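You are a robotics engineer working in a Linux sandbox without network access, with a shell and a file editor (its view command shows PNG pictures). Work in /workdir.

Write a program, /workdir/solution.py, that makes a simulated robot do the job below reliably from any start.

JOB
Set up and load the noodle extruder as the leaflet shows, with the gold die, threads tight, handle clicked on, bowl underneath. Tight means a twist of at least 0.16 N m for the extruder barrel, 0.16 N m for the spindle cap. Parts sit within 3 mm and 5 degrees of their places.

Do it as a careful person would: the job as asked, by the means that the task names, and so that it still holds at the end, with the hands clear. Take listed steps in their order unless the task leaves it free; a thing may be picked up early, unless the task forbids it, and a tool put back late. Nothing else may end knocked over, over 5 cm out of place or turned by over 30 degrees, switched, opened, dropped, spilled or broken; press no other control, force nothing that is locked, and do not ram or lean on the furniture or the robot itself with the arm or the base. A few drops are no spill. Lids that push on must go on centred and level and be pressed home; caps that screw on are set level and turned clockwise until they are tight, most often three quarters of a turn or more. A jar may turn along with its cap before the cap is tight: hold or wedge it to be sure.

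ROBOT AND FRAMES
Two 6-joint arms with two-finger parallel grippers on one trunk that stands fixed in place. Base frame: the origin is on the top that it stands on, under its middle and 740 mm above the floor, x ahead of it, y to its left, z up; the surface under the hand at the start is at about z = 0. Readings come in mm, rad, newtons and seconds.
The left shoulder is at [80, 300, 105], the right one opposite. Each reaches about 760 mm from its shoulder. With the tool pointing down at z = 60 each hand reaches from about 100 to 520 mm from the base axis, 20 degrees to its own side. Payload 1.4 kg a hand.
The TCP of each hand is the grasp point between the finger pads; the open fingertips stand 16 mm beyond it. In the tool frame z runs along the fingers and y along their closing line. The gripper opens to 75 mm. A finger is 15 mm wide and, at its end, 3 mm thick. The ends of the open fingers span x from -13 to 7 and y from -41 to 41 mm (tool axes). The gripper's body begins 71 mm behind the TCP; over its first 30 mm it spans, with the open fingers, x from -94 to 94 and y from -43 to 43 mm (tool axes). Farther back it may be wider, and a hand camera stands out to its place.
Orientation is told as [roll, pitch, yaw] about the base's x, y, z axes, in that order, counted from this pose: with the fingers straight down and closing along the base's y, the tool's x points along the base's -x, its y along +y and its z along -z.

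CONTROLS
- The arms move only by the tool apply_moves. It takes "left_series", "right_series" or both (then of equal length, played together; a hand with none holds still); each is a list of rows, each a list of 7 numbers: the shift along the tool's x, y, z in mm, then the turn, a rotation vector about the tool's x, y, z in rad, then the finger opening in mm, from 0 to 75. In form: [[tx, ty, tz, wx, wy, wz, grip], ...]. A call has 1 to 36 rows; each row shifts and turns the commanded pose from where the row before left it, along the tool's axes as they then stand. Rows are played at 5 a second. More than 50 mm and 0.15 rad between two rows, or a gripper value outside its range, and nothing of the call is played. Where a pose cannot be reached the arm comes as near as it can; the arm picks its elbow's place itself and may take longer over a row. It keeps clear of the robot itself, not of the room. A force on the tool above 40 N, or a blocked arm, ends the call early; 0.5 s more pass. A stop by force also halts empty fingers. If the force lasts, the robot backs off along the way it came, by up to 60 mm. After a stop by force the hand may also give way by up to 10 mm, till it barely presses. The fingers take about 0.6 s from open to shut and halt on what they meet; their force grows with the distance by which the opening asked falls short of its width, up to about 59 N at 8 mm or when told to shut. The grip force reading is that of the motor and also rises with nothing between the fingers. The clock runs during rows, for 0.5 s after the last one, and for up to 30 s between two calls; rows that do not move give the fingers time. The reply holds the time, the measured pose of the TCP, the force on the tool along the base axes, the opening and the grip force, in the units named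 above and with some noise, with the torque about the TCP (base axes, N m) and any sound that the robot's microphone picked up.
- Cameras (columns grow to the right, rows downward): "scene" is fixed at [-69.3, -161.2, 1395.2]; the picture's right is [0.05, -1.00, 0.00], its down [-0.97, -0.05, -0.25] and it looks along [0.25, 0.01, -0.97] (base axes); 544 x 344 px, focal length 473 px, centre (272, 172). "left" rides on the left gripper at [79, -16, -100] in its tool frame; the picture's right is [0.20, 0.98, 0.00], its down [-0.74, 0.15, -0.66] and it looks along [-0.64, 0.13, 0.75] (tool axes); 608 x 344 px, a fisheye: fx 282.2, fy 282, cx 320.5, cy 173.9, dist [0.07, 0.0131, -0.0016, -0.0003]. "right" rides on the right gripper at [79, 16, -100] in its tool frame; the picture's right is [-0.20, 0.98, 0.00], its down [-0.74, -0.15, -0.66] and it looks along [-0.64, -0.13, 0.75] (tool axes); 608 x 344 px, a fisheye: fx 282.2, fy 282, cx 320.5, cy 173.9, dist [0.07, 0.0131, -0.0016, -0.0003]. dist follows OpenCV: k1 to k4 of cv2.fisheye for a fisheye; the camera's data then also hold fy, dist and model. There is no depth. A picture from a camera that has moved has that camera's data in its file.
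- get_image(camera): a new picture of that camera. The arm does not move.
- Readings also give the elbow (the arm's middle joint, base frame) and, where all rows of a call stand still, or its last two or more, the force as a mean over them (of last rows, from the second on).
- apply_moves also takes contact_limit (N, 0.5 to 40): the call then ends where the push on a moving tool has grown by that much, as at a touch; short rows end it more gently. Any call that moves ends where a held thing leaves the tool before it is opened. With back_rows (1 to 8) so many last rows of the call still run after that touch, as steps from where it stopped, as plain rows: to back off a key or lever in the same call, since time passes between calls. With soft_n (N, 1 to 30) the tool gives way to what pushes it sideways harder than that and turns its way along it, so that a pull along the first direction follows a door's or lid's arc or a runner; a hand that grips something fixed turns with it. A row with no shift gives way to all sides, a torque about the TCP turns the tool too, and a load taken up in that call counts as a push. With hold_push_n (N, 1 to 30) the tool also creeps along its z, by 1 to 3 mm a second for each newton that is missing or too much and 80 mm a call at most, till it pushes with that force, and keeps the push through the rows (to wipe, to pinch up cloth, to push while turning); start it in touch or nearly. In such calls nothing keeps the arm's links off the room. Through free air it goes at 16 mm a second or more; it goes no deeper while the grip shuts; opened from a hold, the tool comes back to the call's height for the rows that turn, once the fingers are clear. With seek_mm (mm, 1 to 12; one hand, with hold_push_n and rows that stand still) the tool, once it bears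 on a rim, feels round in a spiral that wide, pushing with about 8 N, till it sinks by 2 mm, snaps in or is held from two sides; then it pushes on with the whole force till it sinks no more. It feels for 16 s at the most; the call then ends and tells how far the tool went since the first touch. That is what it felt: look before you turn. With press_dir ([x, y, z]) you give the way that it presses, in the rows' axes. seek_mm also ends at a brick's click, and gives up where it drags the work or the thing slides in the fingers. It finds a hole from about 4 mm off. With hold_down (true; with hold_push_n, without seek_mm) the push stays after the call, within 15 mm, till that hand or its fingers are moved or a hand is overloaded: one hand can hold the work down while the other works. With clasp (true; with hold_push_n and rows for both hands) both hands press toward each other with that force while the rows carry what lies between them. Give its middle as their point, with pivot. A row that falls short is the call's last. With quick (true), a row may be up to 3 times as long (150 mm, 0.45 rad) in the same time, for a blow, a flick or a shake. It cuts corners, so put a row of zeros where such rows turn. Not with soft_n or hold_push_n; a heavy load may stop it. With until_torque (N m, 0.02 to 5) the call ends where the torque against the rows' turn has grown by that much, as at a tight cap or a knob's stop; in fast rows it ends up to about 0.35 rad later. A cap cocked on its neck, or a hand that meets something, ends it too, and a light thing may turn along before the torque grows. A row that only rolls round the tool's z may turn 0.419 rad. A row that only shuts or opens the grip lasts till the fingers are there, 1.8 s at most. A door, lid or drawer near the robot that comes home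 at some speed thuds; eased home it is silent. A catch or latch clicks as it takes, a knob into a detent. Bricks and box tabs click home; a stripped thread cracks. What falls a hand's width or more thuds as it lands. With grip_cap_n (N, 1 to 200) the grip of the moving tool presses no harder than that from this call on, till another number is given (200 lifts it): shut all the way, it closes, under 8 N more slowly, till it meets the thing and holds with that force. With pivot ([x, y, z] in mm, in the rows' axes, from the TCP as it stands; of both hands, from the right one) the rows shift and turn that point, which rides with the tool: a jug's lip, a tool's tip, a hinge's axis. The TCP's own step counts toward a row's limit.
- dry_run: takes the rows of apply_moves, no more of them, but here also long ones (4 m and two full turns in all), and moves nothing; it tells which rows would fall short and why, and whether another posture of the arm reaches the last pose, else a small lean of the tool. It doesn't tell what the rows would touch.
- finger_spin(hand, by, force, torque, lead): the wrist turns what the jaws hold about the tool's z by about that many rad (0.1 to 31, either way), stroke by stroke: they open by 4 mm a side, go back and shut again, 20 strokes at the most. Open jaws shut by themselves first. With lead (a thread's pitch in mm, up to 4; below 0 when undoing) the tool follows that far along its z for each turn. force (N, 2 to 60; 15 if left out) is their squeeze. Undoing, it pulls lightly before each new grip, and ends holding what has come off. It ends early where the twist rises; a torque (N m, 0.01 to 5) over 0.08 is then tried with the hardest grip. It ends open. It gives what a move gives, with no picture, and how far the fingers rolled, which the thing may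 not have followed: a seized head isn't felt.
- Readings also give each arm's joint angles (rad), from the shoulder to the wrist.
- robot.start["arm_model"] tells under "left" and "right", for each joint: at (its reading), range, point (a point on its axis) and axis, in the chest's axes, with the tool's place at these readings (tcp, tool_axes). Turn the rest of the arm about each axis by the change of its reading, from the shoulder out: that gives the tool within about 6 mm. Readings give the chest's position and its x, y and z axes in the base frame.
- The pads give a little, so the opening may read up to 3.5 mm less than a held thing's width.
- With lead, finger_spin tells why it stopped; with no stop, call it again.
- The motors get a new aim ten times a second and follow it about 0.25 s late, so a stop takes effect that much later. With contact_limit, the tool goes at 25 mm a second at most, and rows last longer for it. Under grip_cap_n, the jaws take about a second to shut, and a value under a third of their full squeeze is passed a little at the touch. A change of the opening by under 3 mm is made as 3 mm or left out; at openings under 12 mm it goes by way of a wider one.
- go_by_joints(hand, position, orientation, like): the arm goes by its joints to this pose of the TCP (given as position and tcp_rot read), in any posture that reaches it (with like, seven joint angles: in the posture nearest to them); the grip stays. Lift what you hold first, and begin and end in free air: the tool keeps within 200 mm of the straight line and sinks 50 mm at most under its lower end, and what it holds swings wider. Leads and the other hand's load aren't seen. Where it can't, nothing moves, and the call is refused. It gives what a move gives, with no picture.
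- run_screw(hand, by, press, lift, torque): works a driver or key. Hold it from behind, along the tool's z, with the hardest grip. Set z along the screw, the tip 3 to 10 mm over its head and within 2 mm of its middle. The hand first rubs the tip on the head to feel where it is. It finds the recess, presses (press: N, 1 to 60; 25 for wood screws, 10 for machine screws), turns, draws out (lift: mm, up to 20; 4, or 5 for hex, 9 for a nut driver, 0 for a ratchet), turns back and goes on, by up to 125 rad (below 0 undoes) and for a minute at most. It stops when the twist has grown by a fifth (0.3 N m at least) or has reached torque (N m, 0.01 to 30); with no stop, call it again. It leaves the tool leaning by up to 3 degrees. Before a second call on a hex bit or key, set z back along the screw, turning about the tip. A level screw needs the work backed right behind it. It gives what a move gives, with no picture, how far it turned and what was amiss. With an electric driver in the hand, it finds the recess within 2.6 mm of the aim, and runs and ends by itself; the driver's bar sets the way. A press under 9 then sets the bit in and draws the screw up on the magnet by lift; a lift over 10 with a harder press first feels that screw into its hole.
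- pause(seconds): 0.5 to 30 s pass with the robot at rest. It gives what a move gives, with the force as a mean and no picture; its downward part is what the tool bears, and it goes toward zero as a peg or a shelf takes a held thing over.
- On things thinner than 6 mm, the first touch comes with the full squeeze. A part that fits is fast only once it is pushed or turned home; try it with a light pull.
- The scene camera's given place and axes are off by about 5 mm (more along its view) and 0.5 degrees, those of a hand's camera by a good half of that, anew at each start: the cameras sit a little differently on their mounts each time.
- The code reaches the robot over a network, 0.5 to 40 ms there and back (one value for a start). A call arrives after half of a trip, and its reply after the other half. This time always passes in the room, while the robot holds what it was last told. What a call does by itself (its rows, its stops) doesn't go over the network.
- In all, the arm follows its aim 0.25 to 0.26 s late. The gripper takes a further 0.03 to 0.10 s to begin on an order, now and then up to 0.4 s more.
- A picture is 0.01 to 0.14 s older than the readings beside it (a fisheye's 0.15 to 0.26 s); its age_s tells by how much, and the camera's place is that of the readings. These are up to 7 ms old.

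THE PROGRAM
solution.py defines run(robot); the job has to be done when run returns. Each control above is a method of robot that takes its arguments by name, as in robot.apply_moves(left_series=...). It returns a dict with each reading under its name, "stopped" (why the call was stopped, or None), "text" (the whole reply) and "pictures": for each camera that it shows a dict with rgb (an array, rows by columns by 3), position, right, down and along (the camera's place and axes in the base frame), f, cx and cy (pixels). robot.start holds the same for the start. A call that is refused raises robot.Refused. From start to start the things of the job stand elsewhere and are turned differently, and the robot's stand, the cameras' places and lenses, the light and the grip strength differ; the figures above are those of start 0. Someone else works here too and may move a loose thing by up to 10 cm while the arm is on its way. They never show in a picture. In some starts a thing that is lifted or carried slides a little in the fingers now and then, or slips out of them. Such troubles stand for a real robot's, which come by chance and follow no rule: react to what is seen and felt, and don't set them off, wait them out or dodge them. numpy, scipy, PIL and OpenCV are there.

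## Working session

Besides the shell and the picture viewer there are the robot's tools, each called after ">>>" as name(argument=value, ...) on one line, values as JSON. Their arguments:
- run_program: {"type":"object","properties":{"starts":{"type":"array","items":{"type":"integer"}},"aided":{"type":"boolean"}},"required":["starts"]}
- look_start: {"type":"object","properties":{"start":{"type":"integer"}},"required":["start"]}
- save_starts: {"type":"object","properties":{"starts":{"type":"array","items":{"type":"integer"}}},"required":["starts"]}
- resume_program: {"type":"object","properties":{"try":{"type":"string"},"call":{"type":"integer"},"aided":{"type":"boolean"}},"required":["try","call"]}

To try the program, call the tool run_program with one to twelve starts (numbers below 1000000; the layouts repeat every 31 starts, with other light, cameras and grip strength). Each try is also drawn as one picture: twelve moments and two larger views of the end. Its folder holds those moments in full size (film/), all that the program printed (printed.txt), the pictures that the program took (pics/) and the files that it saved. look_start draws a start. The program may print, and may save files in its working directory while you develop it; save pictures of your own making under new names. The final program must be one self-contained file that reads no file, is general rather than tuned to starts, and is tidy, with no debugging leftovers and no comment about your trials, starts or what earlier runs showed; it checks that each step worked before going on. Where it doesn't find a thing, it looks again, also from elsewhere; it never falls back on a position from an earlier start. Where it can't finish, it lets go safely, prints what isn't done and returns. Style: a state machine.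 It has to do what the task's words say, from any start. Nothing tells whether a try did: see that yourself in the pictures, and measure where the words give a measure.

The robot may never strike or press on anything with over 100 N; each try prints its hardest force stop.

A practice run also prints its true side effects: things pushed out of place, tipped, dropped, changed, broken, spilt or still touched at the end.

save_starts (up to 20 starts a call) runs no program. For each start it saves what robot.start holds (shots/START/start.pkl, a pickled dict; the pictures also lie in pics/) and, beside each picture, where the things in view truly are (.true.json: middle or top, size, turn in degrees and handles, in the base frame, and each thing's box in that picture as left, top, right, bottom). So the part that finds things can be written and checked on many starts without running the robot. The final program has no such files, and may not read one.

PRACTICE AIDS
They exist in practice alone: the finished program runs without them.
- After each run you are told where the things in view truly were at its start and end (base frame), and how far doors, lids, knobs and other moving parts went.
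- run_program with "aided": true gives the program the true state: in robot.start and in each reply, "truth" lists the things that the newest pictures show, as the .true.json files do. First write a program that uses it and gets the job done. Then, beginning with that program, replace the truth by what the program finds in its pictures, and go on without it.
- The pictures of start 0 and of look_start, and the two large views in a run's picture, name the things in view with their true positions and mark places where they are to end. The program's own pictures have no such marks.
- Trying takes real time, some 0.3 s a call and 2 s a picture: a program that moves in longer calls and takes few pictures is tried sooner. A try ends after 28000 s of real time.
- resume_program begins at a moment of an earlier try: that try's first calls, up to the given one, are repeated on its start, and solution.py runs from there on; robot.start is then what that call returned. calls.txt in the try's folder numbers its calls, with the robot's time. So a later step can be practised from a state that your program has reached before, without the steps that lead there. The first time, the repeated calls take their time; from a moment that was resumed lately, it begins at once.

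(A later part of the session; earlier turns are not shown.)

```bash
cd /workdir; for s in 62 63; do echo == $s; grep -vE "fit#|settled|identify" runs/044_start$s/out.txt | sed 's/eyes.*//' | cut -c1-220; done
```

```text
== 62
[121] == PICK bowl t=11 real=0 cpu=0
[121]   plan right lean 45 relay False
[131]   shut right 5.0 (0.0, 35.8)
[134] == CARRY bowl t=30 real=25 cpu=1
[147]   CLOSE#7 bowl c [  0.5 -97.5  73.7] tilt 9.0 true c [  1.6 -98.   72.5] tilt 9 
[153] == SEAT bowl t=83 real=114 cpu=6
[161]   CLOSE#10 bowl c [ 0.8  2.7 40.9] tilt 9.3 true c [-0.1  3.  40.5] tilt 10 
[174]   CLOSE#13 bowl c [ 1.1  4.4 35.4] tilt 0.7 true c [-0.2  4.  34.5] tilt 0 
[176]   shut right 5.0 (0.1, 35.8)
[195]   CLOSE#16 bowl c [ 0.3  2.5 34.6] tilt 0.3 true c [-0.1  2.  34.5] tilt 0 
[197]   shut right 4.9 (0.0, 39.4)
[207]   CLOSE#19 bowl c [ 1.5  0.9 35.4] tilt 1.3 true c [-0.1  1.  34.5] tilt 0 
[209]   shut right 4.3 (0.0, 36.1)
[221]   CLOSE#23 bowl c [-3.5  6.7 35.4] tilt 1.1 true c [-4.2  6.9 34.5] tilt 0 
[223]   shut right 2.1 (0.0, 36.1)
[228] == CHECK bowl t=206 real=293 cpu=29
[234]   CLOSE#26 bowl c [-2.5  6.1 34.5] tilt 0.1 true c [-2.2  5.  34.5] tilt 0 
[241]   CLOSE#29 bowl c [-2.2  5.5 34.8] tilt 0.0 true c [-2.2  5.  34.5] tilt 0 
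CHECK: the bowl does not sit right
[241] == RECOVER bowl t=248 real=337 cpu=36
[243] == PICK bowl t=252 real=340 cpu=36
[243]   plan right lean 45 relay False
[255]   shut right 4.3 (0.1, 36.3)
[258] == CARRY bowl t=276 real=370 cpu=40
[262] == SEAT bowl t=292 real=396 cpu=42
[270]   CLOSE#40 bowl c [ 0.1  2.  48.9] tilt 10.9 true c [ 0.9  2.  48.5] tilt 11 
[279]   CLOSE#45 bowl c [ 2.2 -2.6 42.1] tilt 11.4 true c [ 1.9 -2.  41.5] tilt 10 
[290]   CLOSE#49 bowl c [-0.6 -1.2 34.8] tilt 0.1 true c [-1.1 -2.  34.5] tilt 0 
[292]   shut right 4.5 (0.1, 37.0)
[311]   CLOSE#53 bowl c [ 0.9 -2.5 35.2] tilt 1.0 true c [ 1.  -3.  34.5] tilt 0 
[313]   shut right 4.5 (0.0, 37.1)
[334]   CLOSE#57 bowl c [-3.  -3.2 34.8] tilt 0.1 true c [-3.1 -2.1 34.5] tilt 0 
[336] == CHECK bowl t=443 real=643 cpu=84
[343]   CLOSE#60 bowl c [-4.1 -0.2 34.8] tilt 0.3 true c [-3.1 -2.1 34.5] tilt 0 
[351]   CLOSE#63 bowl c [-3.4 -2.  34.9] tilt 0.1 true c [-3.1 -2.1 34.5] tilt 0 
CHECK: the bowl does not sit right
[351] == RECOVER bowl t=492 real=691 cpu=91
[353] == PICK bowl t=496 real=693 cpu=91
[353]   plan right lean 45 relay False
[365]   shut right 5.0 (0.0, 35.3)
[368] == CARRY bowl t=523 real=722 cpu=92
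[371] == SEAT bowl t=531 real=736 cpu=93
[379]   CLOSE#70 bowl c [ 1.6 -1.1 50.3] tilt 10.0 true c [ 0.9 -2.  48.5] tilt 10 
[390]   CLOSE#73 bowl c [ 2.4  2.  35.3] tilt 1.3 true c [ 0.9  3.  34.5] tilt 0 
[392]   shut right 5.0 (0.0, 36.1)
[411]   CLOSE#76 bowl c [-3.   5.2 34.7] tilt 0.2 true c [-4.2  4.9 34.5] tilt 0 
[413]   shut right 3.6 (0.1, 35.6)
[428]   CLOSE#79 bowl c [-4.7  5.  34.7] tilt 0.3 true c [-4.2  3.9 34.5] tilt 0 
[430]   shut right 2.7 (0.1, 35.7)
[443]   CLOSE#83 bowl c [-1.7  2.5 35.3] tilt 1.1 true c [-3.1  2.9 34.5] tilt 0 
[445]   shut right 2.1 (0.1, 36.0)
[450] == CHECK bowl t=663 real=910 cpu=113
[456]   CLOSE#86 bowl c [-1.1  6.2 34.6] tilt 0.1 true c [-0.2  6.  34.5] tilt 0 
[464]   CLOSE#89 bowl c [-1.   6.2 34.8] tilt 0.2 true c [-0.2  6.  34.5] tilt 0 
CHECK: the bowl does not sit right
[464] == RECOVER bowl t=698 real=947 cpu=120
[466] == PICK bowl t=702 real=950 cpu=120
[466] END ['bowl'] t=702 real=950
== 63
[121] == PICK bowl t=11 real=0 cpu=0
[121]   plan right lean 45 relay False
[132]   shut right 3.4 (0.0, 33.5)
[135] == CARRY bowl t=34 real=27 cpu=2
[148]   CLOSE#7 bowl c [  5.7 -92.   70.4] tilt 10.1 true c [  5.  -92.   69.5] tilt 11 
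[154] == SEAT bowl t=81 real=110 cpu=6
[162]   CLOSE#12 bowl c [ 0.5  1.2 41.4] tilt 9.2 true c [ 0.   2.  40.5] tilt 10 
[172]   CLOSE#16 bowl c [ 1.5  5.6 35.1] tilt 1.0 true c [ 0.   5.  34.5] tilt 0 
[174]   shut right 3.4 (0.0, 33.9)
[193]   CLOSE#20 bowl c [-2.3  4.5 34.1] tilt 0.3 true c [-4.   3.  34.5] tilt 0 
[195] == CHECK bowl t=168 real=260 cpu=33
[201]   CLOSE#23 bowl c [-3.4  2.1 34.8] tilt 0.3 true c [-4.   3.  34.5] tilt 0 
[209]   CLOSE#26 bowl c [-3.2  2.4 34.8] tilt 0.2 true c [-4.   3.  34.5] tilt 0 
CHECK: the bowl does not sit right
[209] == RECOVER bowl t=214 real=310 cpu=43
[211] == PICK bowl t=218 real=313 cpu=43
[211]   plan right lean 45 relay False
[224]   shut right 3.7 (0.1, 33.2)
[227] == CARRY bowl t=250 real=350 cpu=48
[230] == SEAT bowl t=259 real=366 cpu=49
[238]   CLOSE#35 bowl c [-3.4  7.  50.9] tilt 9.5 true c [-2.   6.  47.5] tilt 10 
[251]   CLOSE#39 bowl c [ 2.   1.5 41.4] tilt 10.4 true c [ 2.   1.  39.5] tilt 11 
[261]   CLOSE#42 bowl c [ 2.2  3.4 34.9] tilt 1.0 true c [ 1.   4.  34.5] tilt 0 
[263]   shut right 3.7 (0.0, 33.1)
[282]   CLOSE#46 bowl c [ 0.4  4.1 34.6] tilt 0.2 true c [ 0.   4.  34.5] tilt 0 
[284]   shut right 4.3 (0.0, 33.0)
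[299]   CLOSE#50 bowl c [ 1.7 -0.3 35.8] tilt 1.3 true c [ 1.   0.  34.5] tilt 0 
[301]   shut right 5.0 (0.0, 33.0)
[312]   CLOSE#54 bowl c [-5.4  5.4 35.2] tilt 0.7 true c [-5.   5.  34.5] tilt 0 
[314] == CHECK bowl t=428 real=611 cpu=90
[320]   CLOSE#58 bowl c [-4.6  4.6 34.8] tilt 0.3 true c [-5.   5.  34.5] tilt 0 
[328]   CLOSE#62 bowl c [-4.9  4.3 35.2] tilt 0.4 true c [-5.   5.  34.5] tilt 0 
CHECK: the bowl does not sit right
[328] == RECOVER bowl t=470 real=669 cpu=112
[330] == PICK bowl t=484 real=680 cpu=112
[330]   plan right lean 45 relay False
[351]   shut right 5.0 (0.1, 33.4)
[354] == CARRY bowl t=523 real=725 cpu=113
[357] == SEAT bowl t=533 real=743 cpu=115
[364]   CLOSE#70 bowl c [-1.8  8.3 52.5] tilt 10.5 true c [-1.2  8.  48.5] tilt 11 
[376]   no viewpoint left
[376]   no viewpoint left
[381]   CLOSE#75 bowl c [-1.5  3.7 44.1] tilt 11.0 true c [-1.1  3.  40.5] tilt 12 
[399]   CLOSE#80 bowl c [-1.1  2.5 43.4] tilt 10.1 true c [ 0.9  2.  39.5] tilt 11 
[418]   CLOSE#84 bowl c [-11.4  -9.7  35. ] tilt 0.5 true c [ 1.9  2.  37.5] tilt 7 
[420] == CHECK bowl t=631 real=926 cpu=140
[427]   CLOSE#88 bowl c [-1.1 -6.8 32. ] tilt 0.5 true c [ 12.2 -18.8  34.5] tilt 0 
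[434]   CLOSE#92 bowl c [ 11.7 -19.2  35.1] tilt 0.3 true c [ 12.2 -18.8  34.5] tilt 0 
CHECK: the bowl does not sit right
[434] == RECOVER bowl t=678 real=984 cpu=162
[436] == PICK bowl t=692 real=993 cpu=162
[436] END ['bowl'] t=692 real=993
```

```bash
cd /workdir; cat src/80_job.py
```

```text
# --------------------------------------------------------- the state machine

PITCH = 3.0   # of both threads
TWIST = 0.25  # N m at which a stroke ends; well over the 0.16 asked for


class Job:
    """Each state is the method of its name, and returns the next state."""
    PATIENCE = 12  # setbacks in one step

    def __init__(self, robot):
        self.robot, self.cell = robot, Cell(robot)
        self.planner, self.stand = Planner(self.cell), self.cell.stand
        self.steps, self.arm = make_steps(), self.cell.arms[0]
        self.views = [arm.view(robot.start) for arm in self.cell.arms]
        self.surveyed, self.setbacks = False, 0
        self.picked = 0     # the count of setbacks when the present part was picked up
        self.fastened = 0   # how often the present part has been screwed or pressed
        self.tight = False  # whether that ended in a high twist or a click
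        self.place, self.way = None, 0  # the held part's pose at the release, in the stand's frame, and its way in

    def advance(self, state):
        try:
            return getattr(self, state.name.lower())()
        except (Setback, self.robot.Refused) as trouble:
            print(f"{state.name}: {trouble}")
            return State.END if state is State.FINISH else State.RECOVER

    @property
    def step(self):
        return self.steps[0]

    @property
    def part(self):
        return self.cell.parts[self.step.name]

    @property
    def helper(self):
        return self.cell.partner(self.arm)

    @property
    def mounted(self):
        """The present part as a shape of the stand, if it is on it."""
        last = self.stand.shapes[-1]
        return last if isinstance(last, Part) and last.name == self.step.name else None

    def resume(self):
        """The state that suits what is known."""
        if not self.steps:
            return State.FINISH
        if not self.surveyed:
            return State.SURVEY
        if self.stand.pose is None:
            return State.FIND
        if self.arm.load is not None:
            return State.CARRY if self.setbacks < self.picked + 3 else State.SET_DOWN
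        if self.mounted:
            return State.CHECK
        return State.FIND if self.part.pose is None else State.PICK

    # ---- finding things

    def survey(self):
        """Looks at the whole table from above, calibrates the arms by that, and finds the things."""
        cell, views, self.views = self.cell, self.views, []
        for arm in cell.arms:
            arm.take_over()
            for angles in SURVEY * arm.mirror + cell.random.uniform(-3, 3, SURVEY.shape) * DEG * (self.setbacks > 0):
                arm.travel([angles])
                views.append(arm.look())
            arm.travel([PARK * arm.mirror])
        points, seen = calibrate(views, [arm.model for arm in cell.arms])
        for arm in cell.arms:
            learn_table_tint(arm.model, views)
        cell.fixtures = find_leaflet(points[seen > 2], cell.random)
        if identify([self.stand], views, WORKSPACE, cell.things(self.stand)):
            raise Setback("the stand was not found")
        cell.table = self.stand.pose[2, 3]
        identify([part for part in cell.parts.values() if part is not self.stand], views, WORKSPACE, cell.things())
        self.planner.spots, self.surveyed = bare_spots(views, cell.table), True
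        cell.confirm(self.stand, cell.look_at(cell.arms, self.stand.middle + 40 * Z, 300, 50))
        return self.resume()

    def find(self):
        """Looks for the stand or the part around its last place, then all over the table."""
        cell, views = self.cell, []
        part = self.stand if self.stand.pose is None else self.part
        idle = [arm for arm in cell.arms if arm.load is None]
        for arm in idle:
            cell.park(arm)
        if part in cell.whereabouts:
            centre = cell.whereabouts[part][:3, 3] * [1, 1, 0] + 20 * Z
            for _ in range(4):
                views += cell.look_at(idle, centre, 290, 55, [view.eye for view in views])
            identify([part], views, np.clip(centre[:2] + [[-150], [150]], *WORKSPACE), cell.things(part))
        if part.pose is None:
            for arm in idle:
                cell.park(arm)
            views += [view for arm in idle for view in cell.sweep(arm)]
            if identify([part], views, WORKSPACE, cell.things(part)):
                raise Setback(f"the {part.name} was not found")
        return self.resume()

    # ---- holding and moving a part

    def pick(self):
        cell, step, part = self.cell, self.step, self.part
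        self.arm, hold, relayed = self.planner.pick(step)
        arm, planned = self.arm, part.pose
        cell.park(self.helper)
        arm.open(step.opening)
        cell.go(arm, arm.model.joints(backed_off(planned @ hold, 65)))
        for distance in (25, 0):
            cell.confirm(part, [arm.look()])
            off = misfit(part.pose, planned, part.middle)
            if norm(off[:3]) > 10 or norm(off[3:]) > 12 * DEG:
                raise Setback(f"the {part.name} lies differently")
            arm.settle(backed_off(part.pose @ hold, distance), 1.2 + distance / 15, step=7)
        arm.shut(step.force, step.closing)
        if not step.held_by(arm):
            raise Setback(f"the fingers did not close on the {part.name}")
        arm.load, arm.hold, arm.sounds = part, inverse(step.tipping @ hold), ""
        self.picked, self.fastened, self.tight = self.setbacks, 0, False
        arm.glide(shift((6 if self.under_the_plate() else 45) * Z) @ arm.goal, 6)
        self.measure_load(arm.look())
        return State.SET_DOWN if relayed else State.CARRY

    def under_the_plate(self):
        return self.step.sideways and Box([-125, -90, 0], [125, 90, 75]).distance(
            apply(inverse(self.stand.pose), self.arm.carried.middle)) < 0

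    def measure_load(self, view, *others):
        """Finds how the part sits in the fingers, in which it may have shifted or swung."""
        arm, fits = self.arm, []
        normal = self.cell.random.normal
        wobbles = shift(normal(0, [5, 1, 4], (30, 3))) @ spin(normal(0, 5 * DEG, (30, 3)))
        swings = turn(Y, np.array([-12, 12, -24, 24, -36, 36, -50, 50, -70, 70]) * DEG)
        for changes, spread, doubt in ((np.eye(4)[None], (4, 6), 0), (wobbles, (4, 8), 0.08), (swings, (6, 10), 0.12)):
            starts = [[arm.carried.at(pose)] for pose in view.tool @ about(5 * Z, changes) @ arm.hold]
            (support,), (held,) = best_fit(starts, [spread], [view, *map(copy, others)], [0] + [2] * len(others),
                                           self.cell.things())
            fits.append((support - doubt, held))
            if support > 0.6:
                break
        merit, held = max(fits, key=first)
        if merit < 0.3 or not self.step.held_by(arm):
            raise Setback(f"the {held.name} cannot be made out in the fingers")
        arm.hold = inverse(view.tool) @ held.pose

    def sunk(self, tool):
        """How far the hand is below the tool pose."""
        return (tool[:3, 3] - self.arm.tool[:3, 3])[2]

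    def lower(self, tool, depth, guided=0, inside=np.inf):
        """Lowers the hand from the tool pose, till the depth is reached or it bears on something; returns the depth.

        Over the first `guided` mm, where nothing can be in the way, the hand is steered back to its line.
        It pushes lightly until it is `inside` mm down, and more firmly from there.
        """
        arm, aim = self.arm, max(0, self.sunk(tool))
        while True:
            reached = self.sunk(tool)
            if reached > depth - 0.7 or aim > reached + (9 if reached > inside else 4.5) or arm.force[2] > 22:
                return reached
            if reached < guided and aim > 1:
                arm.correct(shift(-aim * Z) @ tool)
            aim += 4 if inside < reached < depth - 8 else 2
            arm.follow([shift(-aim * Z) @ tool], still=0)

    def let_go(self, opening):
        """Opens the fingers and draws them back; straight up at first, if they are boxed in."""
        arm = self.arm
        arm.open(opening)
        arm.load = None
        if arm.width < opening - 5:
            arm.open(max(0, arm.width - 3))
            arm.glide(shift(15 * Z) @ arm.goal, 5)
        arm.glide(backed_off(arm.goal, 45), 5)

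    def set_down(self):
        """Leaves the held part on a bare place of the table, to be taken anew."""
        arm, part = self.arm, self.part
        self.cell.park(self.helper)
        above = shift(35 * Z) @ self.planner.set_down(self.step, arm)
        self.cell.go(arm, arm.model.joints(above))
        arm.settle(shift(-20 * Z) @ above, 2)
        self.lower(arm.goal, 25, 8)
        arm.relax()
        part.pose = arm.carried.pose
        self.let_go(self.step.opening)
        self.setbacks += 1
        return self.resume() if self.setbacks < self.PATIENCE else State.FINISH

    def carry(self):
        """Brings the part to just over its entry, while the other hand's camera watches."""
        cell, step, arm = self.cell, self.step, self.arm
        cost, tools = self.planner.on_stand(step, arm, inverse(arm.hold)[None])
        self.way, _, index = np.unravel_index(cost.argmin(), cost.shape)
        there = self.under_the_plate()
        if there:
            index = norm(rotvec(inverse(arm.tool) @ tools[0])).argmin()
        elif cost.min() > 200:
            return State.SET_DOWN
        self.place = step.places[index]
        cell.confirm(self.stand, self.watch(), arm.carried)
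        if not there:
            cell.go(arm, arm.model.joints(self.way_in()[0]))
            self.gauge()
            for pose in self.way_in():
                arm.settle(pose, 2, step=6)
        return State.SEAT

    def way_in(self):
        return self.step.ways_in(self.stand.pose, self.stand.pose @ self.place @ inverse(self.arm.hold))[self.way]

    def watch(self, *unlike):
        """A view of the entry by the other hand, from where it is not in the way."""
        arm, poses = self.arm, self.way_in()[::-1]
        future = arm.model.joints(np.array([*poses, backed_off(poses[0], 45)]))
        target = apply(self.stand.pose, (self.step.entry + 12) * Z)
        return self.cell.look_at([self.helper], target, 190, 25, unlike, [*future[joint_room(future) > -1], arm.q])

    def side_views(self):
        """Two views of the entry by the other hand; the first from where it is, if that will do."""
        view, target = self.helper.look(), apply(self.stand.pose, (self.step.entry + 20) * Z)
        views = [view] if view.shows(target[None]).all() and norm(view.eye - target) < 400 else self.watch()
        return views + self.watch(*[each.eye for each in views] * 2)

    def gauge(self):
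        """Measures the held part against the stand, from its own hand's camera and from two places of the other's."""
        arm, others = self.arm, self.side_views()
        own = arm.look()
        self.measure_load(own)
        supports, (stand, held) = best_fit([[copy(self.stand), arm.carried]], [(5, 3), (0.3, 1.5)], others,
                                           [3] * len(others), [arm.hand, *self.cell.things(self.stand)])
        if supports[0] < 0.42:
            raise Setback("the stand does not match the pictures")
        if supports[1] < 0.28:
            self.measure_load(own, *others)
            raise Setback(f"the {held.name} sits otherwise in the fingers")
        self.stand.pose = self.fit_closely(stand, held, [own, *others], [arm.hand])
        arm.hold = inverse(own.tool) @ held.pose

    def spread(self, mm, degrees):
        """How far the part may be from where it is expected. Once let go, the bowl stands flat on the base."""
        return (np.array([mm, mm, 0.2]), 0.2) if self.step.sideways and self.arm.load is None else (mm, degrees)

    def fit_closely(self, stand, part, views, blockers):
        """Refines the part together with the top of the assembly, where it goes; returns the stand's pose."""
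        high = [shape.corners[:, 2].max() > self.step.entry - 12.5 for shape in stand.shapes]
        top, rest = (replace(stand, shapes=[shape for shape, up in zip(stand.shapes, high) if up == wanted])
                     for wanted in (True, False))
        fit_edges([top, part], [(1, 0.1), self.spread(2, 4)], views, [0] + [1] * (len(views) - 1),
                  (3, 2.5, 2, 1.5, 1.5), blockers + [rest] * bool(rest.shapes))
        return top.pose

    def seat(self):
        """Lines the part up, lowers it into its place and lets go."""
        step, arm = self.step, self.arm
        for _ in range(3):
            self.gauge()
            over, foot = self.way_in()[-1], arm.hold[:3, 3]
            miss = norm((apply(over, foot) - apply(arm.tool, foot))[:2])
            arm.settle(over, 0.6, foot, 4)
            if miss < 3:
                break
        if not step.sideways:
            self.insert(over)
        self.mount(step.release, heading_of(self.place[:3, 0]))
        if step.sideways:
            self.centre()
        if step.fastening is State.PRESS:
            self.push_home(22)
        self.let_go(step.parting)
        return State.CHECK

    def centre(self):
        """Lets the bowl stand between the open fingers, measures it there, and moves it on till it is in the middle."""
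        step, arm = self.step, self.arm
        for _ in range(4):
            arm.open(step.parting)
            views = self.side_views() + [arm.look()]
            self.cell.confirm(self.stand, views)
            support, offset = self.measure_mounted(views, arm.hand)
            if support < 0.35 or norm(offset[:2, 3]) < 1.2:
                return
            target = shift(-self.stand.pose[:3, :2] @ offset[:2, 3]) @ arm.tool
            arm.shut(step.force)
            arm.settle(target, 0.5, step=2)

    def insert(self, over):
        """Lowers the part into its place, and feels for the way in where it bears on a rim."""
        step, arm = self.step, self.arm
        depth = step.entry + 7 - step.release
        goal, enough = depth + 3 * (step.fastening is not State.CHECK), min(depth - 3, 13)
        if self.lower(over, goal, 5, 11) < enough:
            self.rub(over)
            found = shift((arm.tool - over)[:3, 3] * [1, 1, 0]) @ over
            if self.lower(found, goal, 0, 10) < enough:
                raise Setback(f"the {step.name} does not go in")
        arm.relax()

    def rub(self, over):
        """Leads the part round in a widening spiral, pressing lightly, till it sinks."""
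        angles, start = np.arange(1, 109) * 30 * DEG, self.sunk(over)
        spiral = np.linspace(3.5, 7.5, len(angles))[:, None] * turn(Z, angles)[:, :3, 0]
        for arc in np.split(spiral, 36):
            self.arm.follow(shift(arc - start * Z) @ over, -2.8 * Z, still=0)
            if self.sunk(over) > start + 2.8:
                return

    def mount(self, height, heading=0.0):
        """Notes the part as one with the stand."""
        self.stand.shapes.append(self.part.at(shift(height * Z) @ turn(Z, heading)))
        self.part.pose = self.arm.load = None

    # ---- fastening and checking

    def screw(self):
        """Turns the part clockwise, stroke by stroke, till the fingers slip at well over the twist asked for."""
        cell, step = self.cell, self.step
        self.arm, grip, angles = self.planner.stroke(step)
        arm, origin = self.arm, self.stand.pose
        circle = origin @ shift((step.release - 2) * Z) @ turn(Z, angles) @ grip
        cell.park(self.helper)
        arm.open()
        cell.go(arm, arm.model.joints(backed_off(circle[0], 40)))
        self.fastened, self.tight, snug = self.fastened + 1, False, False
        for stroke in range(12):
            cell.confirm(self.stand, [arm.look()])
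            tools = shift(apply(self.stand.pose, step.entry * Z) - apply(origin, step.entry * Z)) @ circle
            arm.settle(tools[0], 1.2)
            arm.shut(max(20, 3 * stroke))
            if not step.held_by(arm):
                raise Setback(f"the fingers did not close on the {step.name}")
            if snug:
                turned, self.tight = self.tighten(tools)
                snug = turned < len(tools)
            else:
                turned = self.twist(tools)
                snug = turned < len(tools)
            self.mounted.pose[2, 3] = max(step.seat, self.mounted.pose[2, 3] - PITCH * turned * 5 / 360)
            arm.open()
            if self.tight:
                self.let_go(OPEN)
                return State.CHECK
            arm.follow([*tools[turned - 1:0:-2], tools[0]])
        raise Setback(f"the {step.name} does not get tight")

    def tighten(self, tools):
        """Turns on in small steps till the twist is high; returns how many poses were passed, and whether it is."""
        arm, readings = self.arm, [0, 0]
        for count, (a, b) in enumerate(zip(tools, tools[1:9]), 2):
            for pose in line(a, b, 15):
                arm.follow([pose], still=0)
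                readings.append(arm.torque[2])
                if min(readings[-2:]) > 0.3 or min(readings[-4:]) > TWIST:
                    return count, True
        return count, False

    def twist(self, tools):
        """Follows the stroke till the twist rises; returns how many of its poses were passed."""
        try:
            self.arm.follow(tools[1:], until_torque=TWIST)
        except Setback as stop:
            if "torque" not in str(stop):
                raise
            return max(1, norm(rotvec(inverse(self.arm.tool) @ tools)).argmin())
        return len(tools)

    def push_home(self, most):
        """Pushes down harder and harder, till the click is heard or the fingers slide; returns the force."""
        arm, pose = self.arm, self.arm.tool
        for force in range(4, most + 1, 3):
            arm.follow([pose], -force * Z)
            self.tight = "snap" in arm.sounds or "click" in arm.sounds
            if self.tight or norm(arm.tool[:3, 3] - pose[:3, 3]) > 5 + force / 4:
                break
        arm.follow([pose], -force / 2 * Z)
        arm.relax()
        return force

    def press(self):
        """Presses the handle home with the tips of the shut fingers."""
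        cell, step = self.cell, self.step
        self.arm, tool = self.planner.poke(step, self.stand.pose @ self.mounted.pose)
        arm, origin = self.arm, self.stand.pose
        cell.park(self.helper)
        arm.shut(20)
        cell.go(arm, arm.model.joints(shift(35 * Z) @ tool))
        cell.confirm(self.stand, [arm.look()])
        above = shift(apply(self.stand.pose, step.entry * Z) - apply(origin, step.entry * Z) + 7 * Z) @ tool
        arm.settle(above, 1, 16 * Z)
        self.fastened += 1
        arm.sounds = ""
        if self.lower(above, 14, 5) < 11 and self.push_home(34) > 30 and self.fastened > 1:
            self.tight = True
        self.let_go(0)
        arm.open()
        return State.CHECK

    def check(self):
        """Measures how the part sits on the assembly, and goes on to fasten it, to the next step, or to mend it."""
        cell, step, part, stand = self.cell, self.step, self.part, self.stand
        loose = step.fastening is not State.CHECK and not self.tight
        target, views = apply(stand.pose, (step.entry + 10) * Z), []
        for _ in range(2):
            for arm, elevation in ((self.arm, 20 if step.sideways else 50), (self.helper, 25)):
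                views += cell.look_at([arm], target, 190, elevation, [view.eye for view in views])
            cell.confirm(stand, views)
            support, offset = self.measure_mounted(views)
            aside, height = norm(apply(offset, part.centre * Z)[:2]), offset[2, 3]
            right = (support > 0.35 and aside < step.play and tilt_of(offset) < 4 * DEG
                     and height < (step.release if loose else step.seat) + 3)
            if right:
                break
        stand.shapes.pop()
        if support < 0.35:
            cell.lose(part, stand.pose)
            raise Setback(f"the {step.name} is not on the stand")
        if not right and not self.fastened:
            part.pose = stand.pose @ offset
            if step.sideways:
                step.opening = step.parting + 4
            raise Setback(f"the {step.name} does not sit right")
        level = np.clip(height, step.seat, step.release) if loose else step.seat
        self.mount(level, heading_of(offset[:3, 0]))
        if loose or not right:
            return step.fastening if self.fastened < 4 else State.FINISH
        self.steps.pop(0)
        self.setbacks = 0
        return self.resume()

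    def measure_mounted(self, views, *blockers):
        """How well the part just mounted matches the views, and its pose in the stand's frame."""
        step, stand, expected = self.step, self.stand, self.mounted.pose
        beneath = replace(stand, shapes=stand.shapes[:-1])
        spun = shift(-expected[:3, 3]) @ expected
        if step.sideways:
            likely, amiss = [expected], shift(np.vstack([SPINS[::6, :3, 0] * 9, SPINS[::3, :3, 0] * 20])) @ expected
        else:
            likely = [expected, *shift(np.outer([step.seat, step.seat + 6], Z)) @ spun]
            amiss = shift(step.entry * Z) @ SPINS[::6] @ turn(Y, 14 * DEG) @ inverse(SPINS[::6]) @ spun
        for starts in (likely, [*likely, *amiss]):
            options = [[copy(beneath), self.part.at(stand.pose @ start)] for start in starts]
            (_, support), (fitted, part) = best_fit(options, [(3, 2), self.spread(4, 6)], views,
                                                    [0] + [2] * (len(views) - 1), [*self.cell.things(stand), *blockers])
            if support > 0.5:
                break
        stand.pose = self.fit_closely(fitted, part, views, list(blockers))
        return support, inverse(stand.pose) @ part.pose

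    # ---- trouble and the end

    def recover(self):
        """Takes stock of what the hand holds, and gets it clear of the things."""
        arm, cell = self.arm, self.cell
        self.setbacks += 1
        if self.setbacks >= self.PATIENCE:
            return State.FINISH
        if not self.surveyed:
            return State.SURVEY
        for each in cell.arms:
            each.take_over()
        if arm.load is not None and not self.step.held_by(arm):
            dropped = arm.carried
            if self.stand.pose is not None and norm((dropped.middle - self.stand.middle)[:2]) < 15:
                self.mount(self.step.release)
            else:
                cell.lose(arm.load, dropped.pose)
                arm.load = None
        close = self.stand.pose is not None and cell.gaps(arm, arm.q[None], arm.width)[0, :2].min() < 20
        if arm.load is None and close:
            self.let_go(min(OPEN, max(arm.opening, arm.width + 14)))
        elif close and not self.under_the_plate():
            arm.glide(shift(45 * Z) @ arm.goal, 6)
        return self.resume()

    def finish(self):
        """Tells what is not done, puts down what is held, and takes the hands away."""
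        for step in self.steps:
            print(f"not done: {step.name}")
        if self.arm.load is not None:
            try:
                self.set_down()
            except Setback:
                self.lower(self.arm.tool, self.arm.tool[2, 3])
                self.arm.relax()
                self.let_go(self.step.opening)
        for arm in self.cell.arms if self.surveyed else ():
            self.cell.park(arm)
        return State.END


def run(robot):
    job, state = Job(robot), State.SURVEY
    while state is not State.END:
        state = job.advance(state)
```

```bash
cd /workdir; cat src/75_steps.py src/50_parts.py src/60_arm.py
```

```text
# ------------------------------------------------- the steps and their grasps

class State(Enum):
    SURVEY, FIND, PICK, SET_DOWN, CARRY, SEAT, SCREW, PRESS, CHECK, RECOVER, FINISH, END = (auto() for _ in range(12))


SPINS = turn(Z, np.arange(0, 360, 10) * DEG)


def grips(heights, leans, depth, rolls=(0, 180), swings=(0,), out=0):
    """Tool poses in a part's frame; the pads meet it `depth` beyond the TCP and `out` from its axis."""
    return np.array([shift([-out, 0, height]) @ turn(Y, -lean * DEG) @ DOWN @ turn(Z, roll * DEG)
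                     @ turn(Y, swing * DEG) @ shift(-depth * Z)
                     for height, lean, roll, swing in itertools.product(heights, leans, rolls, swings)])


def backed_off(tools, distance):
    """The tool poses drawn back and up, along the pads."""
    closing = tools[..., :3, 1]
    return shift(distance * unit(Z - closing[..., 2:] * closing - tools[..., :3, 2])) @ tools


@dataclass
class Step:
    """How one part is held and put on. Heights are those of its foot over the stand's."""
    name: str
    holds: np.ndarray
    width: float          # between the fingers that hold it
    force: float          # of the grip
    entry: float          # height at which it meets the assembly,
    release: float        # at which it is let go,
    seat: float           # and at which it is home
    lays: tuple = (0,)    # tilts at which it may be set down
    opening: float = OPEN
    closing: float = 0.0   # the opening asked for when it is gripped
    parting: float = OPEN  # the opening that lets go of it
    twins: np.ndarray = field(default_factory=SPINS.copy)  # turns that leave its shape as it is
    fastening: State = State.CHECK
    working: np.ndarray = None  # tool poses for screwing or pressing it
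    play: float = 2.2     # how far off the axis it may end
    sideways: bool = False
    tipping: np.ndarray = field(default_factory=np.eye(4).copy)  # what shutting the fingers does to the hold

    def held_by(self, arm):
        """Whether the fingers press on something as wide as the part."""
        return arm.grip > 0.8 and 0.85 * self.width - 2 < arm.width < self.width + 12

    @property
    def places(self):
        """The part's poses at the release, in the stand's frame.

        The bowl stays tipped, which keeps the hand away from the stand's plate.
        """
        return shift(self.release * Z) @ SPINS @ inverse(self.tipping)

    def ways_in(self, stand, tools):
        """Lists of tool poses that lead from free air to just over the entry, given the poses at the release."""
        over = self.entry - self.release + (0 if self.sideways else 7)
        if not self.sideways:
            return [[shift(height * Z) @ tools for height in (over + 28, over)]]
        side = np.sign((tools[..., :3, 3:] - stand[:3, 3:])[..., 0] @ stand[:3, 1])[..., None] * stand[:3, 1]
        return [[shift(96 * out * side + (over + up) * Z) @ about(stand[:3, 3], turn(Z, out * swing * DEG)) @ tools
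                 for out, up in ((1, 30), (1, 2), (0.5, 0), (0, 0))] for swing in (0, -30, 30)]


def make_steps():
    both_ends = np.vstack([SPINS, about(31 * Z, DOWN) @ SPINS])
    return [
        Step("gold die", grips([19], [12, 22, 35, 65], 10), 43.6, 25, 93, 86, 81.3, opening=70, parting=54),
        Step("barrel", np.vstack([grips([44, 58], [35, 50, 65, 80, 90], 3), grips([8], [100, 115, 130], 3)]), 49.2, 30, 93, 87, 81.3, (0, 95),
             fastening=State.SCREW, working=grips([58], [22, 30, 42], 4, [0])),
        Step("dough", grips([51], [20, 32, 45, 60, 75], 6), 34, 2, 159.3, 130, 84, (0, 90), closing=31.5, parting=55, twins=both_ends, play=5),
        Step("piston", np.vstack([grips([21.5], [12, 25, 35, 45], 10), grips([21.5], [65], 10, [0])]), 14.8, 20, 159.3, 149, 146, opening=50, parting=24),
        Step("cap", grips([15], [45, 60, 72, 85, 100, 115], 3), 56.8, 30, 159.3, 153, 147, (0, 90),
             fastening=State.SCREW, working=grips([15], [42, 52], 3, [0])),
        Step("handle", grips([13], [25, 30, 35, 45, 55], 8), 23, 55, 239, 229.5, 227.5, opening=55, parting=50,
             twins=SPINS[::18], fastening=State.PRESS, working=grips([21.4], [25, 35, 45, 55], 16)),
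        Step("bowl", grips([27], [28.5], 8, (90, -90), (-37,), 42), 4, 40, 15, 15, 15, opening=34, parting=13,
             play=2.6, sideways=True, tipping=about([-44, 0, 33], turn(Y, 10 * DEG)))]


class Planner:
    """Chooses arms and grasps by the room that they leave."""

    def __init__(self, cell):
        self.cell, self.spots = cell, np.zeros((0, 3))

    def effort(self, arm, tools, opening, without=None, floor=BOARD):
        """The cost of taking the tool through the poses along axis 0; infinite where it cannot go."""
        q = np.moveaxis(arm.model.joints(np.array(tools)), 0, -2)
        room = joint_room(q).min(-1) / DEG - 2.5
        cost, able = np.full(room.shape, np.inf), room > 0
        if able.any():
            parked = [PARK * self.cell.partner(arm).mirror]
            gaps = self.cell.gaps(arm, q[able].reshape(-1, 6), opening, False, without, parked)
            gaps = gaps.reshape(able.sum(), -1, 3).min(1)
            slack = np.c_[room[able] / 6, (gaps + [2 - floor, 2, 0]) / [3, 4, 5]]
            cost[able] = np.where((slack > 0).all(1), (1 / slack.clip(1e-6)).sum(1), np.inf)
            cost[able] += 0.2 * np.maximum(BOARD - gaps[:, 0], 0)
        return cost

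    def on_table(self, step, arm, pose, holds, twins):
        """Costs and tool poses, by hold and twin, of taking the part from the pose or leaving it there."""
        part, tools = self.cell.parts[step.name], pose @ twins @ holds[:, None]
        floor = np.clip(part.at(pose).corners[:, 2].min() - self.cell.table, -3, BOARD + 2)
        cost = self.effort(arm, [backed_off(tools, d) for d in (0, 25, 65)], step.opening, part, floor)
        return cost + max(0, -arm.side * pose[1, 3]) / 150, tools

    def on_stand(self, step, arm, holds):
        """Costs by way in, hold and spin, and tool poses by hold and spin, of putting the part on the assembly."""
        stand, part = self.cell.stand.pose, self.cell.parts[step.name]
        tools = stand @ step.places @ holds[:, None]
        cost = np.maximum([self.effort(arm, way, step.width, part) for way in step.ways_in(stand, tools)],
                          self.effort(arm, [tools, backed_off(tools, 45)], step.parting, part))
        return cost + 2.5 * (not part.round) * np.abs(step.places[:, 0, 0]), tools

    def lay_poses(self, step):
        """Ways for the part to rest on free and bare places of the table."""
        part = self.cell.parts[step.name]
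        room = np.min([thing.distance(self.spots + 20 * Z) for thing in self.cell.things(part)], 0)
        free, chosen = self.spots[room > 70], []
        for spot in free[np.argsort(-np.minimum(room[room > 70], 110) + 0.3 * norm(free - [290, 0, 0]))]:
            if len(chosen) < 7 and all(norm(spot - other) > 80 for other in chosen):
                chosen.append(spot)
        return [shift(spot + self.cell.table * Z) @ pose for spot in chosen for pose in resting_poses(part, step.lays, 8)]

    def by_arm(self, step, pose=None):
        """The least cost for each arm and hold at a pose on the table, or else on the assembly."""
        return np.array([self.on_stand(step, arm, step.tipping @ step.holds)[0].min((0, 2)) if pose is None else
                         self.on_table(step, arm, pose, step.holds, step.twins)[0].min(1) for arm in self.cell.arms])

    def pick(self, step):
        """The arm, its hold, and whether the part has to be set down on the way; names the part's pose to suit."""
        pose = self.cell.parts[step.name].pose
        here, home = self.by_arm(step, pose), self.by_arm(step)
        total, relayed = here + home, False
        if total.min() > 12 and not (step.sideways and np.isfinite(total.min())):
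            stops = [self.by_arm(step, lay) for lay in self.lay_poses(step)]
            detour = np.min([here + stop + (stop + home).min() for stop in stops] + [here + np.inf], 0)
            if detour.min() + 4 < total.min():
                total, relayed = detour, True
        if np.isinf(total.min()):
            raise Setback(f"no grasp takes the {step.name} to its place")
        index, hold = np.unravel_index(total.argmin(), total.shape)
        cost = self.on_table(step, self.cell.arms[index], pose, step.holds[[hold]], step.twins)[0]
        self.cell.parts[step.name].pose = pose @ step.twins[cost[0].argmin()]
        return self.cell.arms[index], step.holds[hold], relayed

    def set_down(self, step, arm):
        """The tool pose at which to leave the held part, so that it can best be taken on from there."""
        home, options = self.by_arm(step), []
        for lay in self.lay_poses(step):
            cost, tools = self.on_table(step, arm, lay, inverse(arm.hold)[None], step.twins)
            if np.isfinite(cost.min()):
                options.append((cost.min() + min((self.by_arm(step, lay) + home).min(), 500), tools[0, cost.argmin()]))
        if not options:
            raise Setback(f"no room to set the {step.name} down")
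        return min(options, key=first)[1]

    def stroke(self, step):
        """The arm, the grip and the falling angles of the longest stroke that screws the part on."""
        angles, options = np.arange(360, -360, -5) * DEG, []
        for arm, grip in itertools.product(self.cell.arms, step.working):
            tools = self.cell.stand.pose @ shift(step.release * Z) @ turn(Z, angles) @ grip
            cost = self.effort(arm, [tools, shift(-6 * Z) @ tools, backed_off(tools, 40)], OPEN)
            for run, in ndimage.find_objects(ndimage.label(cost < 9)[0]):
                options.append((min(len(angles[run]), 30) - cost[run].mean(), arm, grip, angles[run][:30]))
        if not options or len(max(options, key=first)[3]) < 7:
            raise Setback(f"no room to turn the {step.name}")
        return max(options, key=first)[1:]

    def poke(self, step, pose):
        """The arm and the most upright tool pose at which shut fingers press on the part."""
        tools = pose @ SPINS @ step.working[:, None]
        cost = np.array([self.effort(arm, [shift(height * Z) @ tools for height in (10, 35)], 0) for arm in self.cell.arms])
        cost += 6 * tools[..., 2, 2]
        index, *which = np.unravel_index(cost.argmin(), cost.shape)
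        if np.isinf(cost.min()):
            raise Setback(f"no room to press the {step.name}")
        return self.cell.arms[index], tools[tuple(which)]
# --------------------------------------------------------------------- parts

@dataclass(eq=False)
class Part:
    """A thing's shapes in its own frame (z up when assembled), and where it is believed to be.

    A part that is mounted on another becomes one of its shapes.
    """
    name: str
    shapes: list
    colours: tuple
    centre: float         # height of the middle of its bulk
    radius: float         # of its bulk
    rests: tuple          # tilts (degrees) at which it may lie about
    falls: tuple = ()     # further tilts at which it may end up
    mass: float = 0.0     # kg
    round: bool = True
    soft: bool = False
    marks: list = field(default_factory=list)  # colours, height and radius of further patches to spot it by
    pose: np.ndarray = None

    @property
    def middle(self):
        return apply(self.pose, self.centre * Z)

    @property
    def corners(self):
        return apply(self.pose, np.vstack([shape.corners for shape in self.shapes]))

    def at(self, pose):
        return replace(self, pose=pose)

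    def distance(self, points):
        local = apply(inverse(self.pose), points)
        return np.min([shape.distance(local) for shape in self.shapes], 0)

    def overlaps(self, other):
        return (other.distance(self.middle) < 0.6 * self.radius or other.distance(self.corners).min() < -12
                or other.round and norm(self.middle - other.middle) < 0.8 * (self.radius + other.radius))

    def hides(self, eye, points):
        back = inverse(self.pose)
        eye, points = apply(back, eye), apply(back, points)
        return np.any([shape.hides(eye, points) for shape in self.shapes], 0)

    def edges(self, eye, step):
        """Points and directions along the edges that can be seen from the eye."""
        own_eye = apply(inverse(self.pose), eye)
        points, along = map(np.vstack, zip(*(shape.edges(own_eye, step) for shape in self.shapes)))
        seen = ~np.any([shape.hides(own_eye, points) for shape in self.shapes], 0)
        return apply(self.pose, points[seen]), along[seen] @ self.pose[:3, :3].T


def make_parts():
    die = [(0, 0), (21.2, 0), (21.8, 0.8), (21.8, 21.8), (20.8, 21.8), (20.8, 1.6), (0, 1.6)]
    stand = [Box([-80, -65, 0], [80, 55, 7.3], drawn=False), Box([-90, -75, 7.3], [90, 64.5, 15]),
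             Lathe([(5.4, 15), (5.4, 76)], at=(70, 0, 0)), Lathe([(5.4, 15), (5.4, 76)], at=(-70, 0, 0)),
             Box([-80, -34, 76], [80, 34, 81.3]),
             Lathe([(26.3, 81.3), (26.3, 93), (22.9, 93), (22.9, 81.3), (17.8, 81.3)], (1, 2, 4))]
    barrel = [Lathe([(27.6, 15), (27.6, 0), (30, 0), (30, 15), (22.6, 15)], (1, 2, 3)),
              Lathe([(25, 15), (25, 78), (22.6, 78), (22.6, 15)], (1, 2))]
    cap = [Lathe([(0, 24.5), (25.9, 24.5), (25.9, 0), (28.7, 0), (28.7, 29.6), (0, 29.6)], (2, 3, 4)),
           Lathe([(10, 29.6), (10, 39.5), (0, 39.5)], (1,)),
           Lathe([(5.3, 39.5), (5.3, 81.5), (3.7, 81.5), (3.7, 91.8), (0, 91.8)], (3,))]
    dough = [Lathe([(0, 0), (16, 0), (19, 3.5), (19, 58.5), (16, 62), (0, 62)], (1, 4))]
    piston = [Lathe([(0, 0), (21, 0), (22, 1), (22, 9.3), (0, 9.3)], (2, 3)),
              Lathe([(7.6, 9.3), (7.6, 23.6), (0, 23.6)], (1,))]
    handle = [Lathe([(0, 0.3), (11.7, 0.3), (11.7, 21.4), (0, 21.4)], (1, 2)),
              Bar([8, -6.8, 4.8], [54.6, 6.8, 19.4], 4), Bar([-54.6, -6.8, 4.8], [-8, 6.8, 19.4], 4)]
    bowl = [Lathe([(0, 0), (26.4, 0), (30.1, 5), (35.1, 10), (41.5, 16), (45, 22), (46.5, 28.5), (48.7, 35),
                   (49.5, 37.3), (47.1, 36.8), (37, 17), (0, 6)], (1, 8, 9))]
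    metal, gold = ("steel", "white"), ("gold", "pale gold")
    return {part.name: part for part in (
        Part("stand", stand, ("brown",), 10, 60, (0,), round=False),
        Part("bowl", bowl, ("white",), 24, 36, (0, 13), (), 0.12),
        Part("handle", handle, ("red",), 12, 11, (0,), (90, 180), 0.03, round=False),
        Part("gold die", [Lathe(die, (2, 3, 5))], gold, 11, 17, (0, 15), (90, 180), 0.05),
        Part("slotted die", [Lathe(die, (2, 3))], metal, 11, 17, (0, 15)),
        Part("barrel", barrel, metal, 39, 25, (95,), (0, 180), 0.15),
        Part("dough", dough, ("dough",), 31, 19, (0, 90), (), 0.08, soft=True),
        Part("piston", piston, ("white",), 7, 16, (0, 15), (90, 135), 0.02),
        Part("cap", cap, metal, 14, 22, (75, 92, 108), (0,), 0.15, marks=[(gold, 35, 9)]))}


def fixture(name, shapes, pose=np.eye(4)):
    """A thing that is only in the way."""
    return Part(name, shapes, (), 0, 0, (), pose=pose)
# ------------------------------------------------------------ driving an arm

OPEN = 75.0


class Arm:
    """Moves one arm to true poses, and keeps its readings and what it holds."""

    def __init__(self, robot, name):
        self.robot, self.name, self.side = robot, name, SIDES[name]
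        self.model = Model(self.side)
        self.mirror = np.array([self.side, 1, 1, 1, self.side, self.side])
        self.opening, self.load, self.hold = OPEN, None, None
        self.q, self.way, self.sounds = np.zeros(6), np.zeros(6), ""
        self.read(robot.start)
        self.aim = self.goal = self.probe = None
        # The joints are led by their drift, and by their friction in the direction of the move.
        self.drift, self.friction, self.heading = np.zeros(6), np.array([0.3, 0.3, 0.3, 0.4, 0.4, 0.4]) * DEG, np.zeros(6)

    def read(self, reply):
        raw = reply[f"{self.name}_joint angles"]
        q = self.mirror * [-raw[0], raw[1], raw[3], raw[4], raw[5] - np.pi / 2, raw[6]]
        self.way, self.q = np.where(np.abs(q - self.q) > 0.006, np.sign(q - self.q), self.way), q
        self.width, self.grip = reply[f"{self.name}_grip_width"], reply[f"{self.name}_grip_force"]
        self.force, self.torque = np.array(reply[f"{self.name}_force"]), np.array(reply[f"{self.name}_torque"])
        self.sounds += reply["text"].partition("heard")[2].partition("\n")[0]

    @property
    def tool(self):
        return self.model.tool(self.q, self.way)

    @property
    def carried(self):
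        """The load at its place, as the fingers have squashed it."""
        load, pose = self.load, self.tool @ self.hold
        if not load.soft:
            return load.at(pose)
        squash = np.diag([1, np.clip((self.width + 0.5) / (2 * load.radius), 0.7, 1), 1, 1])
        return replace(load, shapes=[load.at(squash)], pose=pose)

    @property
    def hand(self):
        return fixture("hand", hand_solids(self.width, 1.5), self.tool)

    def balls(self, frames, opening, loaded):
        """Centres and radii of balls that cover the links, the hand and its load, in this order."""
        balls = hand_balls(self.side, opening)
        if loaded and self.load is not None:
            held = self.load.at(self.hold)
            balls = np.vstack([balls, [*held.middle, 0.7 * held.radius], np.pad(held.corners[::5], ((0, 0), (0, 1)))])
        links = apply(frames[..., LINK_BALLS[:, 0], :, :], LINK_BALLS[:, None, 1:4])[..., 0, :]
        return (np.concatenate([links, apply(frames[..., 6, :, :], balls[:, :3])], -2),
                np.r_[LINK_BALLS[:, 4], balls[:, 3]])

    def take_over(self):
        """Makes the commanded pose known again, by commanding the present one."""
        self.aim = np.clip(self.q + self.give(self.q), LOWEST + 0.02, HIGHEST - 0.02)
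        pose = forward(self.side, self.aim)
        angles = Rotation.from_matrix((pose @ DOWN)[:3, :3]).as_euler("xyz")
        with suppress(self.robot.Refused):
            self.read(self.robot.go_by_joints(hand=self.name, position=pose[:3, 3].tolist(), orientation=angles.tolist()))
        self.goal, self.drift = self.tool, np.zeros(6)

    def give(self, q, push=(0, 0, 0)):
        """How far the soft joints must be led to bear the load and to push with it."""
        frames = link_frames(self.side, q)
        if self.load is None:
            return joint_torques(frames, frames[..., 6, :3, 3], push) / STIFFNESS
        centre = (frames[..., 6, :, :] @ self.hold @ [0, 0, self.load.centre, 1])[..., :3]
        return joint_torques(frames, centre, 9.81 * self.load.mass * Z + push) / STIFFNESS

    def play(self, aims, **options):
        """Plays one row for each set of joint angles; raises Setback where the arm does not follow."""
        if not np.isfinite(aims).all():
            raise Setback("a pose is out of reach")
        aims = np.clip(aims, LOWEST + 0.01, HIGHEST - 0.01)
        poses = [forward(self.side, self.aim)]
        for pose in forward(self.side, aims):
            poses.extend(line(poses[-1], pose, 44))
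        steps = inverse(np.array(poses[:-1])) @ poses[1:]
        rows = np.c_[steps[:, :3, 3], rotvec(steps), np.full(len(steps), self.opening)].round(6)
        for begin in range(0, len(rows), 36):
            reply = self.robot.apply_moves(**{f"{self.name}_series": rows[begin:begin + 36].tolist()}, **options)
            self.read(reply)
            if reply["stopped"] or "out of reach" in reply["text"]:
                self.take_over()
                raise Setback(reply["stopped"] or f"the {self.name} arm fell short")
        self.aim = aims[-1]

    def rest(self, rows=3, **options):
        self.play(np.tile(self.aim, (rows, 1)), **options)

    def travel(self, corners):
        """Goes through the corners along straight lines in joint space, gently at each."""
        if joint_distance(self.q + self.give(self.q), self.aim) > 12:
            self.take_over()
        path, pace = [], 30 if self.load is None else 22
        for a, b in zip([self.aim - self.give(self.aim)] + list(corners), corners):
            t = np.linspace(0, np.pi, int(1.57 * joint_distance(a, b) / pace) + 3)[1:, None]
            path.extend(a + (b - a) * (1 - np.cos(t)) / 2)
        path = np.array(path + [path[-1]] * 2)
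        self.play(path + self.give(path))
        self.goal, self.drift = self.model.tool(path[-1]), np.zeros(6)

    def follow(self, poses, push=(0, 0, 0), still=1, **options):
        """Plays one row for each true pose."""
        path = self.model.joints(np.array([self.tool, *poses]))
        headings = np.tanh(np.diff(path, axis=0) / (0.03 * DEG))
        aims = path[1:] + self.give(path[1:], np.array(push)) + self.drift + headings * self.friction
        self.goal, self.heading = poses[-1], headings[-1]
        self.play(np.vstack([aims] + [aims[-1]] * still), **options)

    def glide(self, pose, step=10):
        self.follow(line(self.goal, pose, step))

    def correct(self, pose, gain=0.4):
        """Learns drift and friction from what the joints lack to the pose."""
        lack = np.nan_to_num(self.model.joints(pose) - self.model.joints(self.tool))
        self.drift = np.clip(self.drift + gain * lack, -3 * DEG, 3 * DEG)
        self.friction = np.clip(self.friction + gain * lack * self.heading, 0.05 * DEG, 1.2 * DEG)

    def settle(self, pose, tolerance=1.2, point=(0, 0, 0), step=10):
        """Glides to the pose and works off what a point of the tool lacks to its place."""
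        self.glide(pose, step)
        for _ in range(9):
            self.correct(pose)
            off = misfit(self.tool, pose, apply(pose, point))
            if norm(off[:3] * [1, 1, 0.6]) < tolerance and norm(off[3:]) < 1.2 * DEG * tolerance ** 0.5:
                return
            self.follow([pose])
        if norm(off[:3]) > 5:
            raise Setback(f"the {self.name} hand is held back")

    def relax(self):
        """Stops pushing on whatever the hand touches."""
        self.follow([self.tool])

    def open(self, opening=OPEN):
        self.opening = float(opening)
        self.rest(3)

    def shut(self, force, opening=0.0):
        self.opening = opening
        self.rest(1, grip_cap_n=force)
        for _ in range(6):
            before = self.width
            self.rest(2)
            if before - self.width < 0.6:
                break

    def view(self, reply):
        self.probe = View(reply["pictures"][self.name], self.model, self.q, self.way, self.width)
        return copy(self.probe)

    def would_see(self, q, points, blockers):
        """The share of the points that the camera would show from these joint angles."""
        self.probe.place(self.model.tool(q))
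        return self.probe.shows(points, blockers).mean()

    def look(self):
        self.rest(2)
        return self.view(self.robot.get_image(camera=self.name))
```

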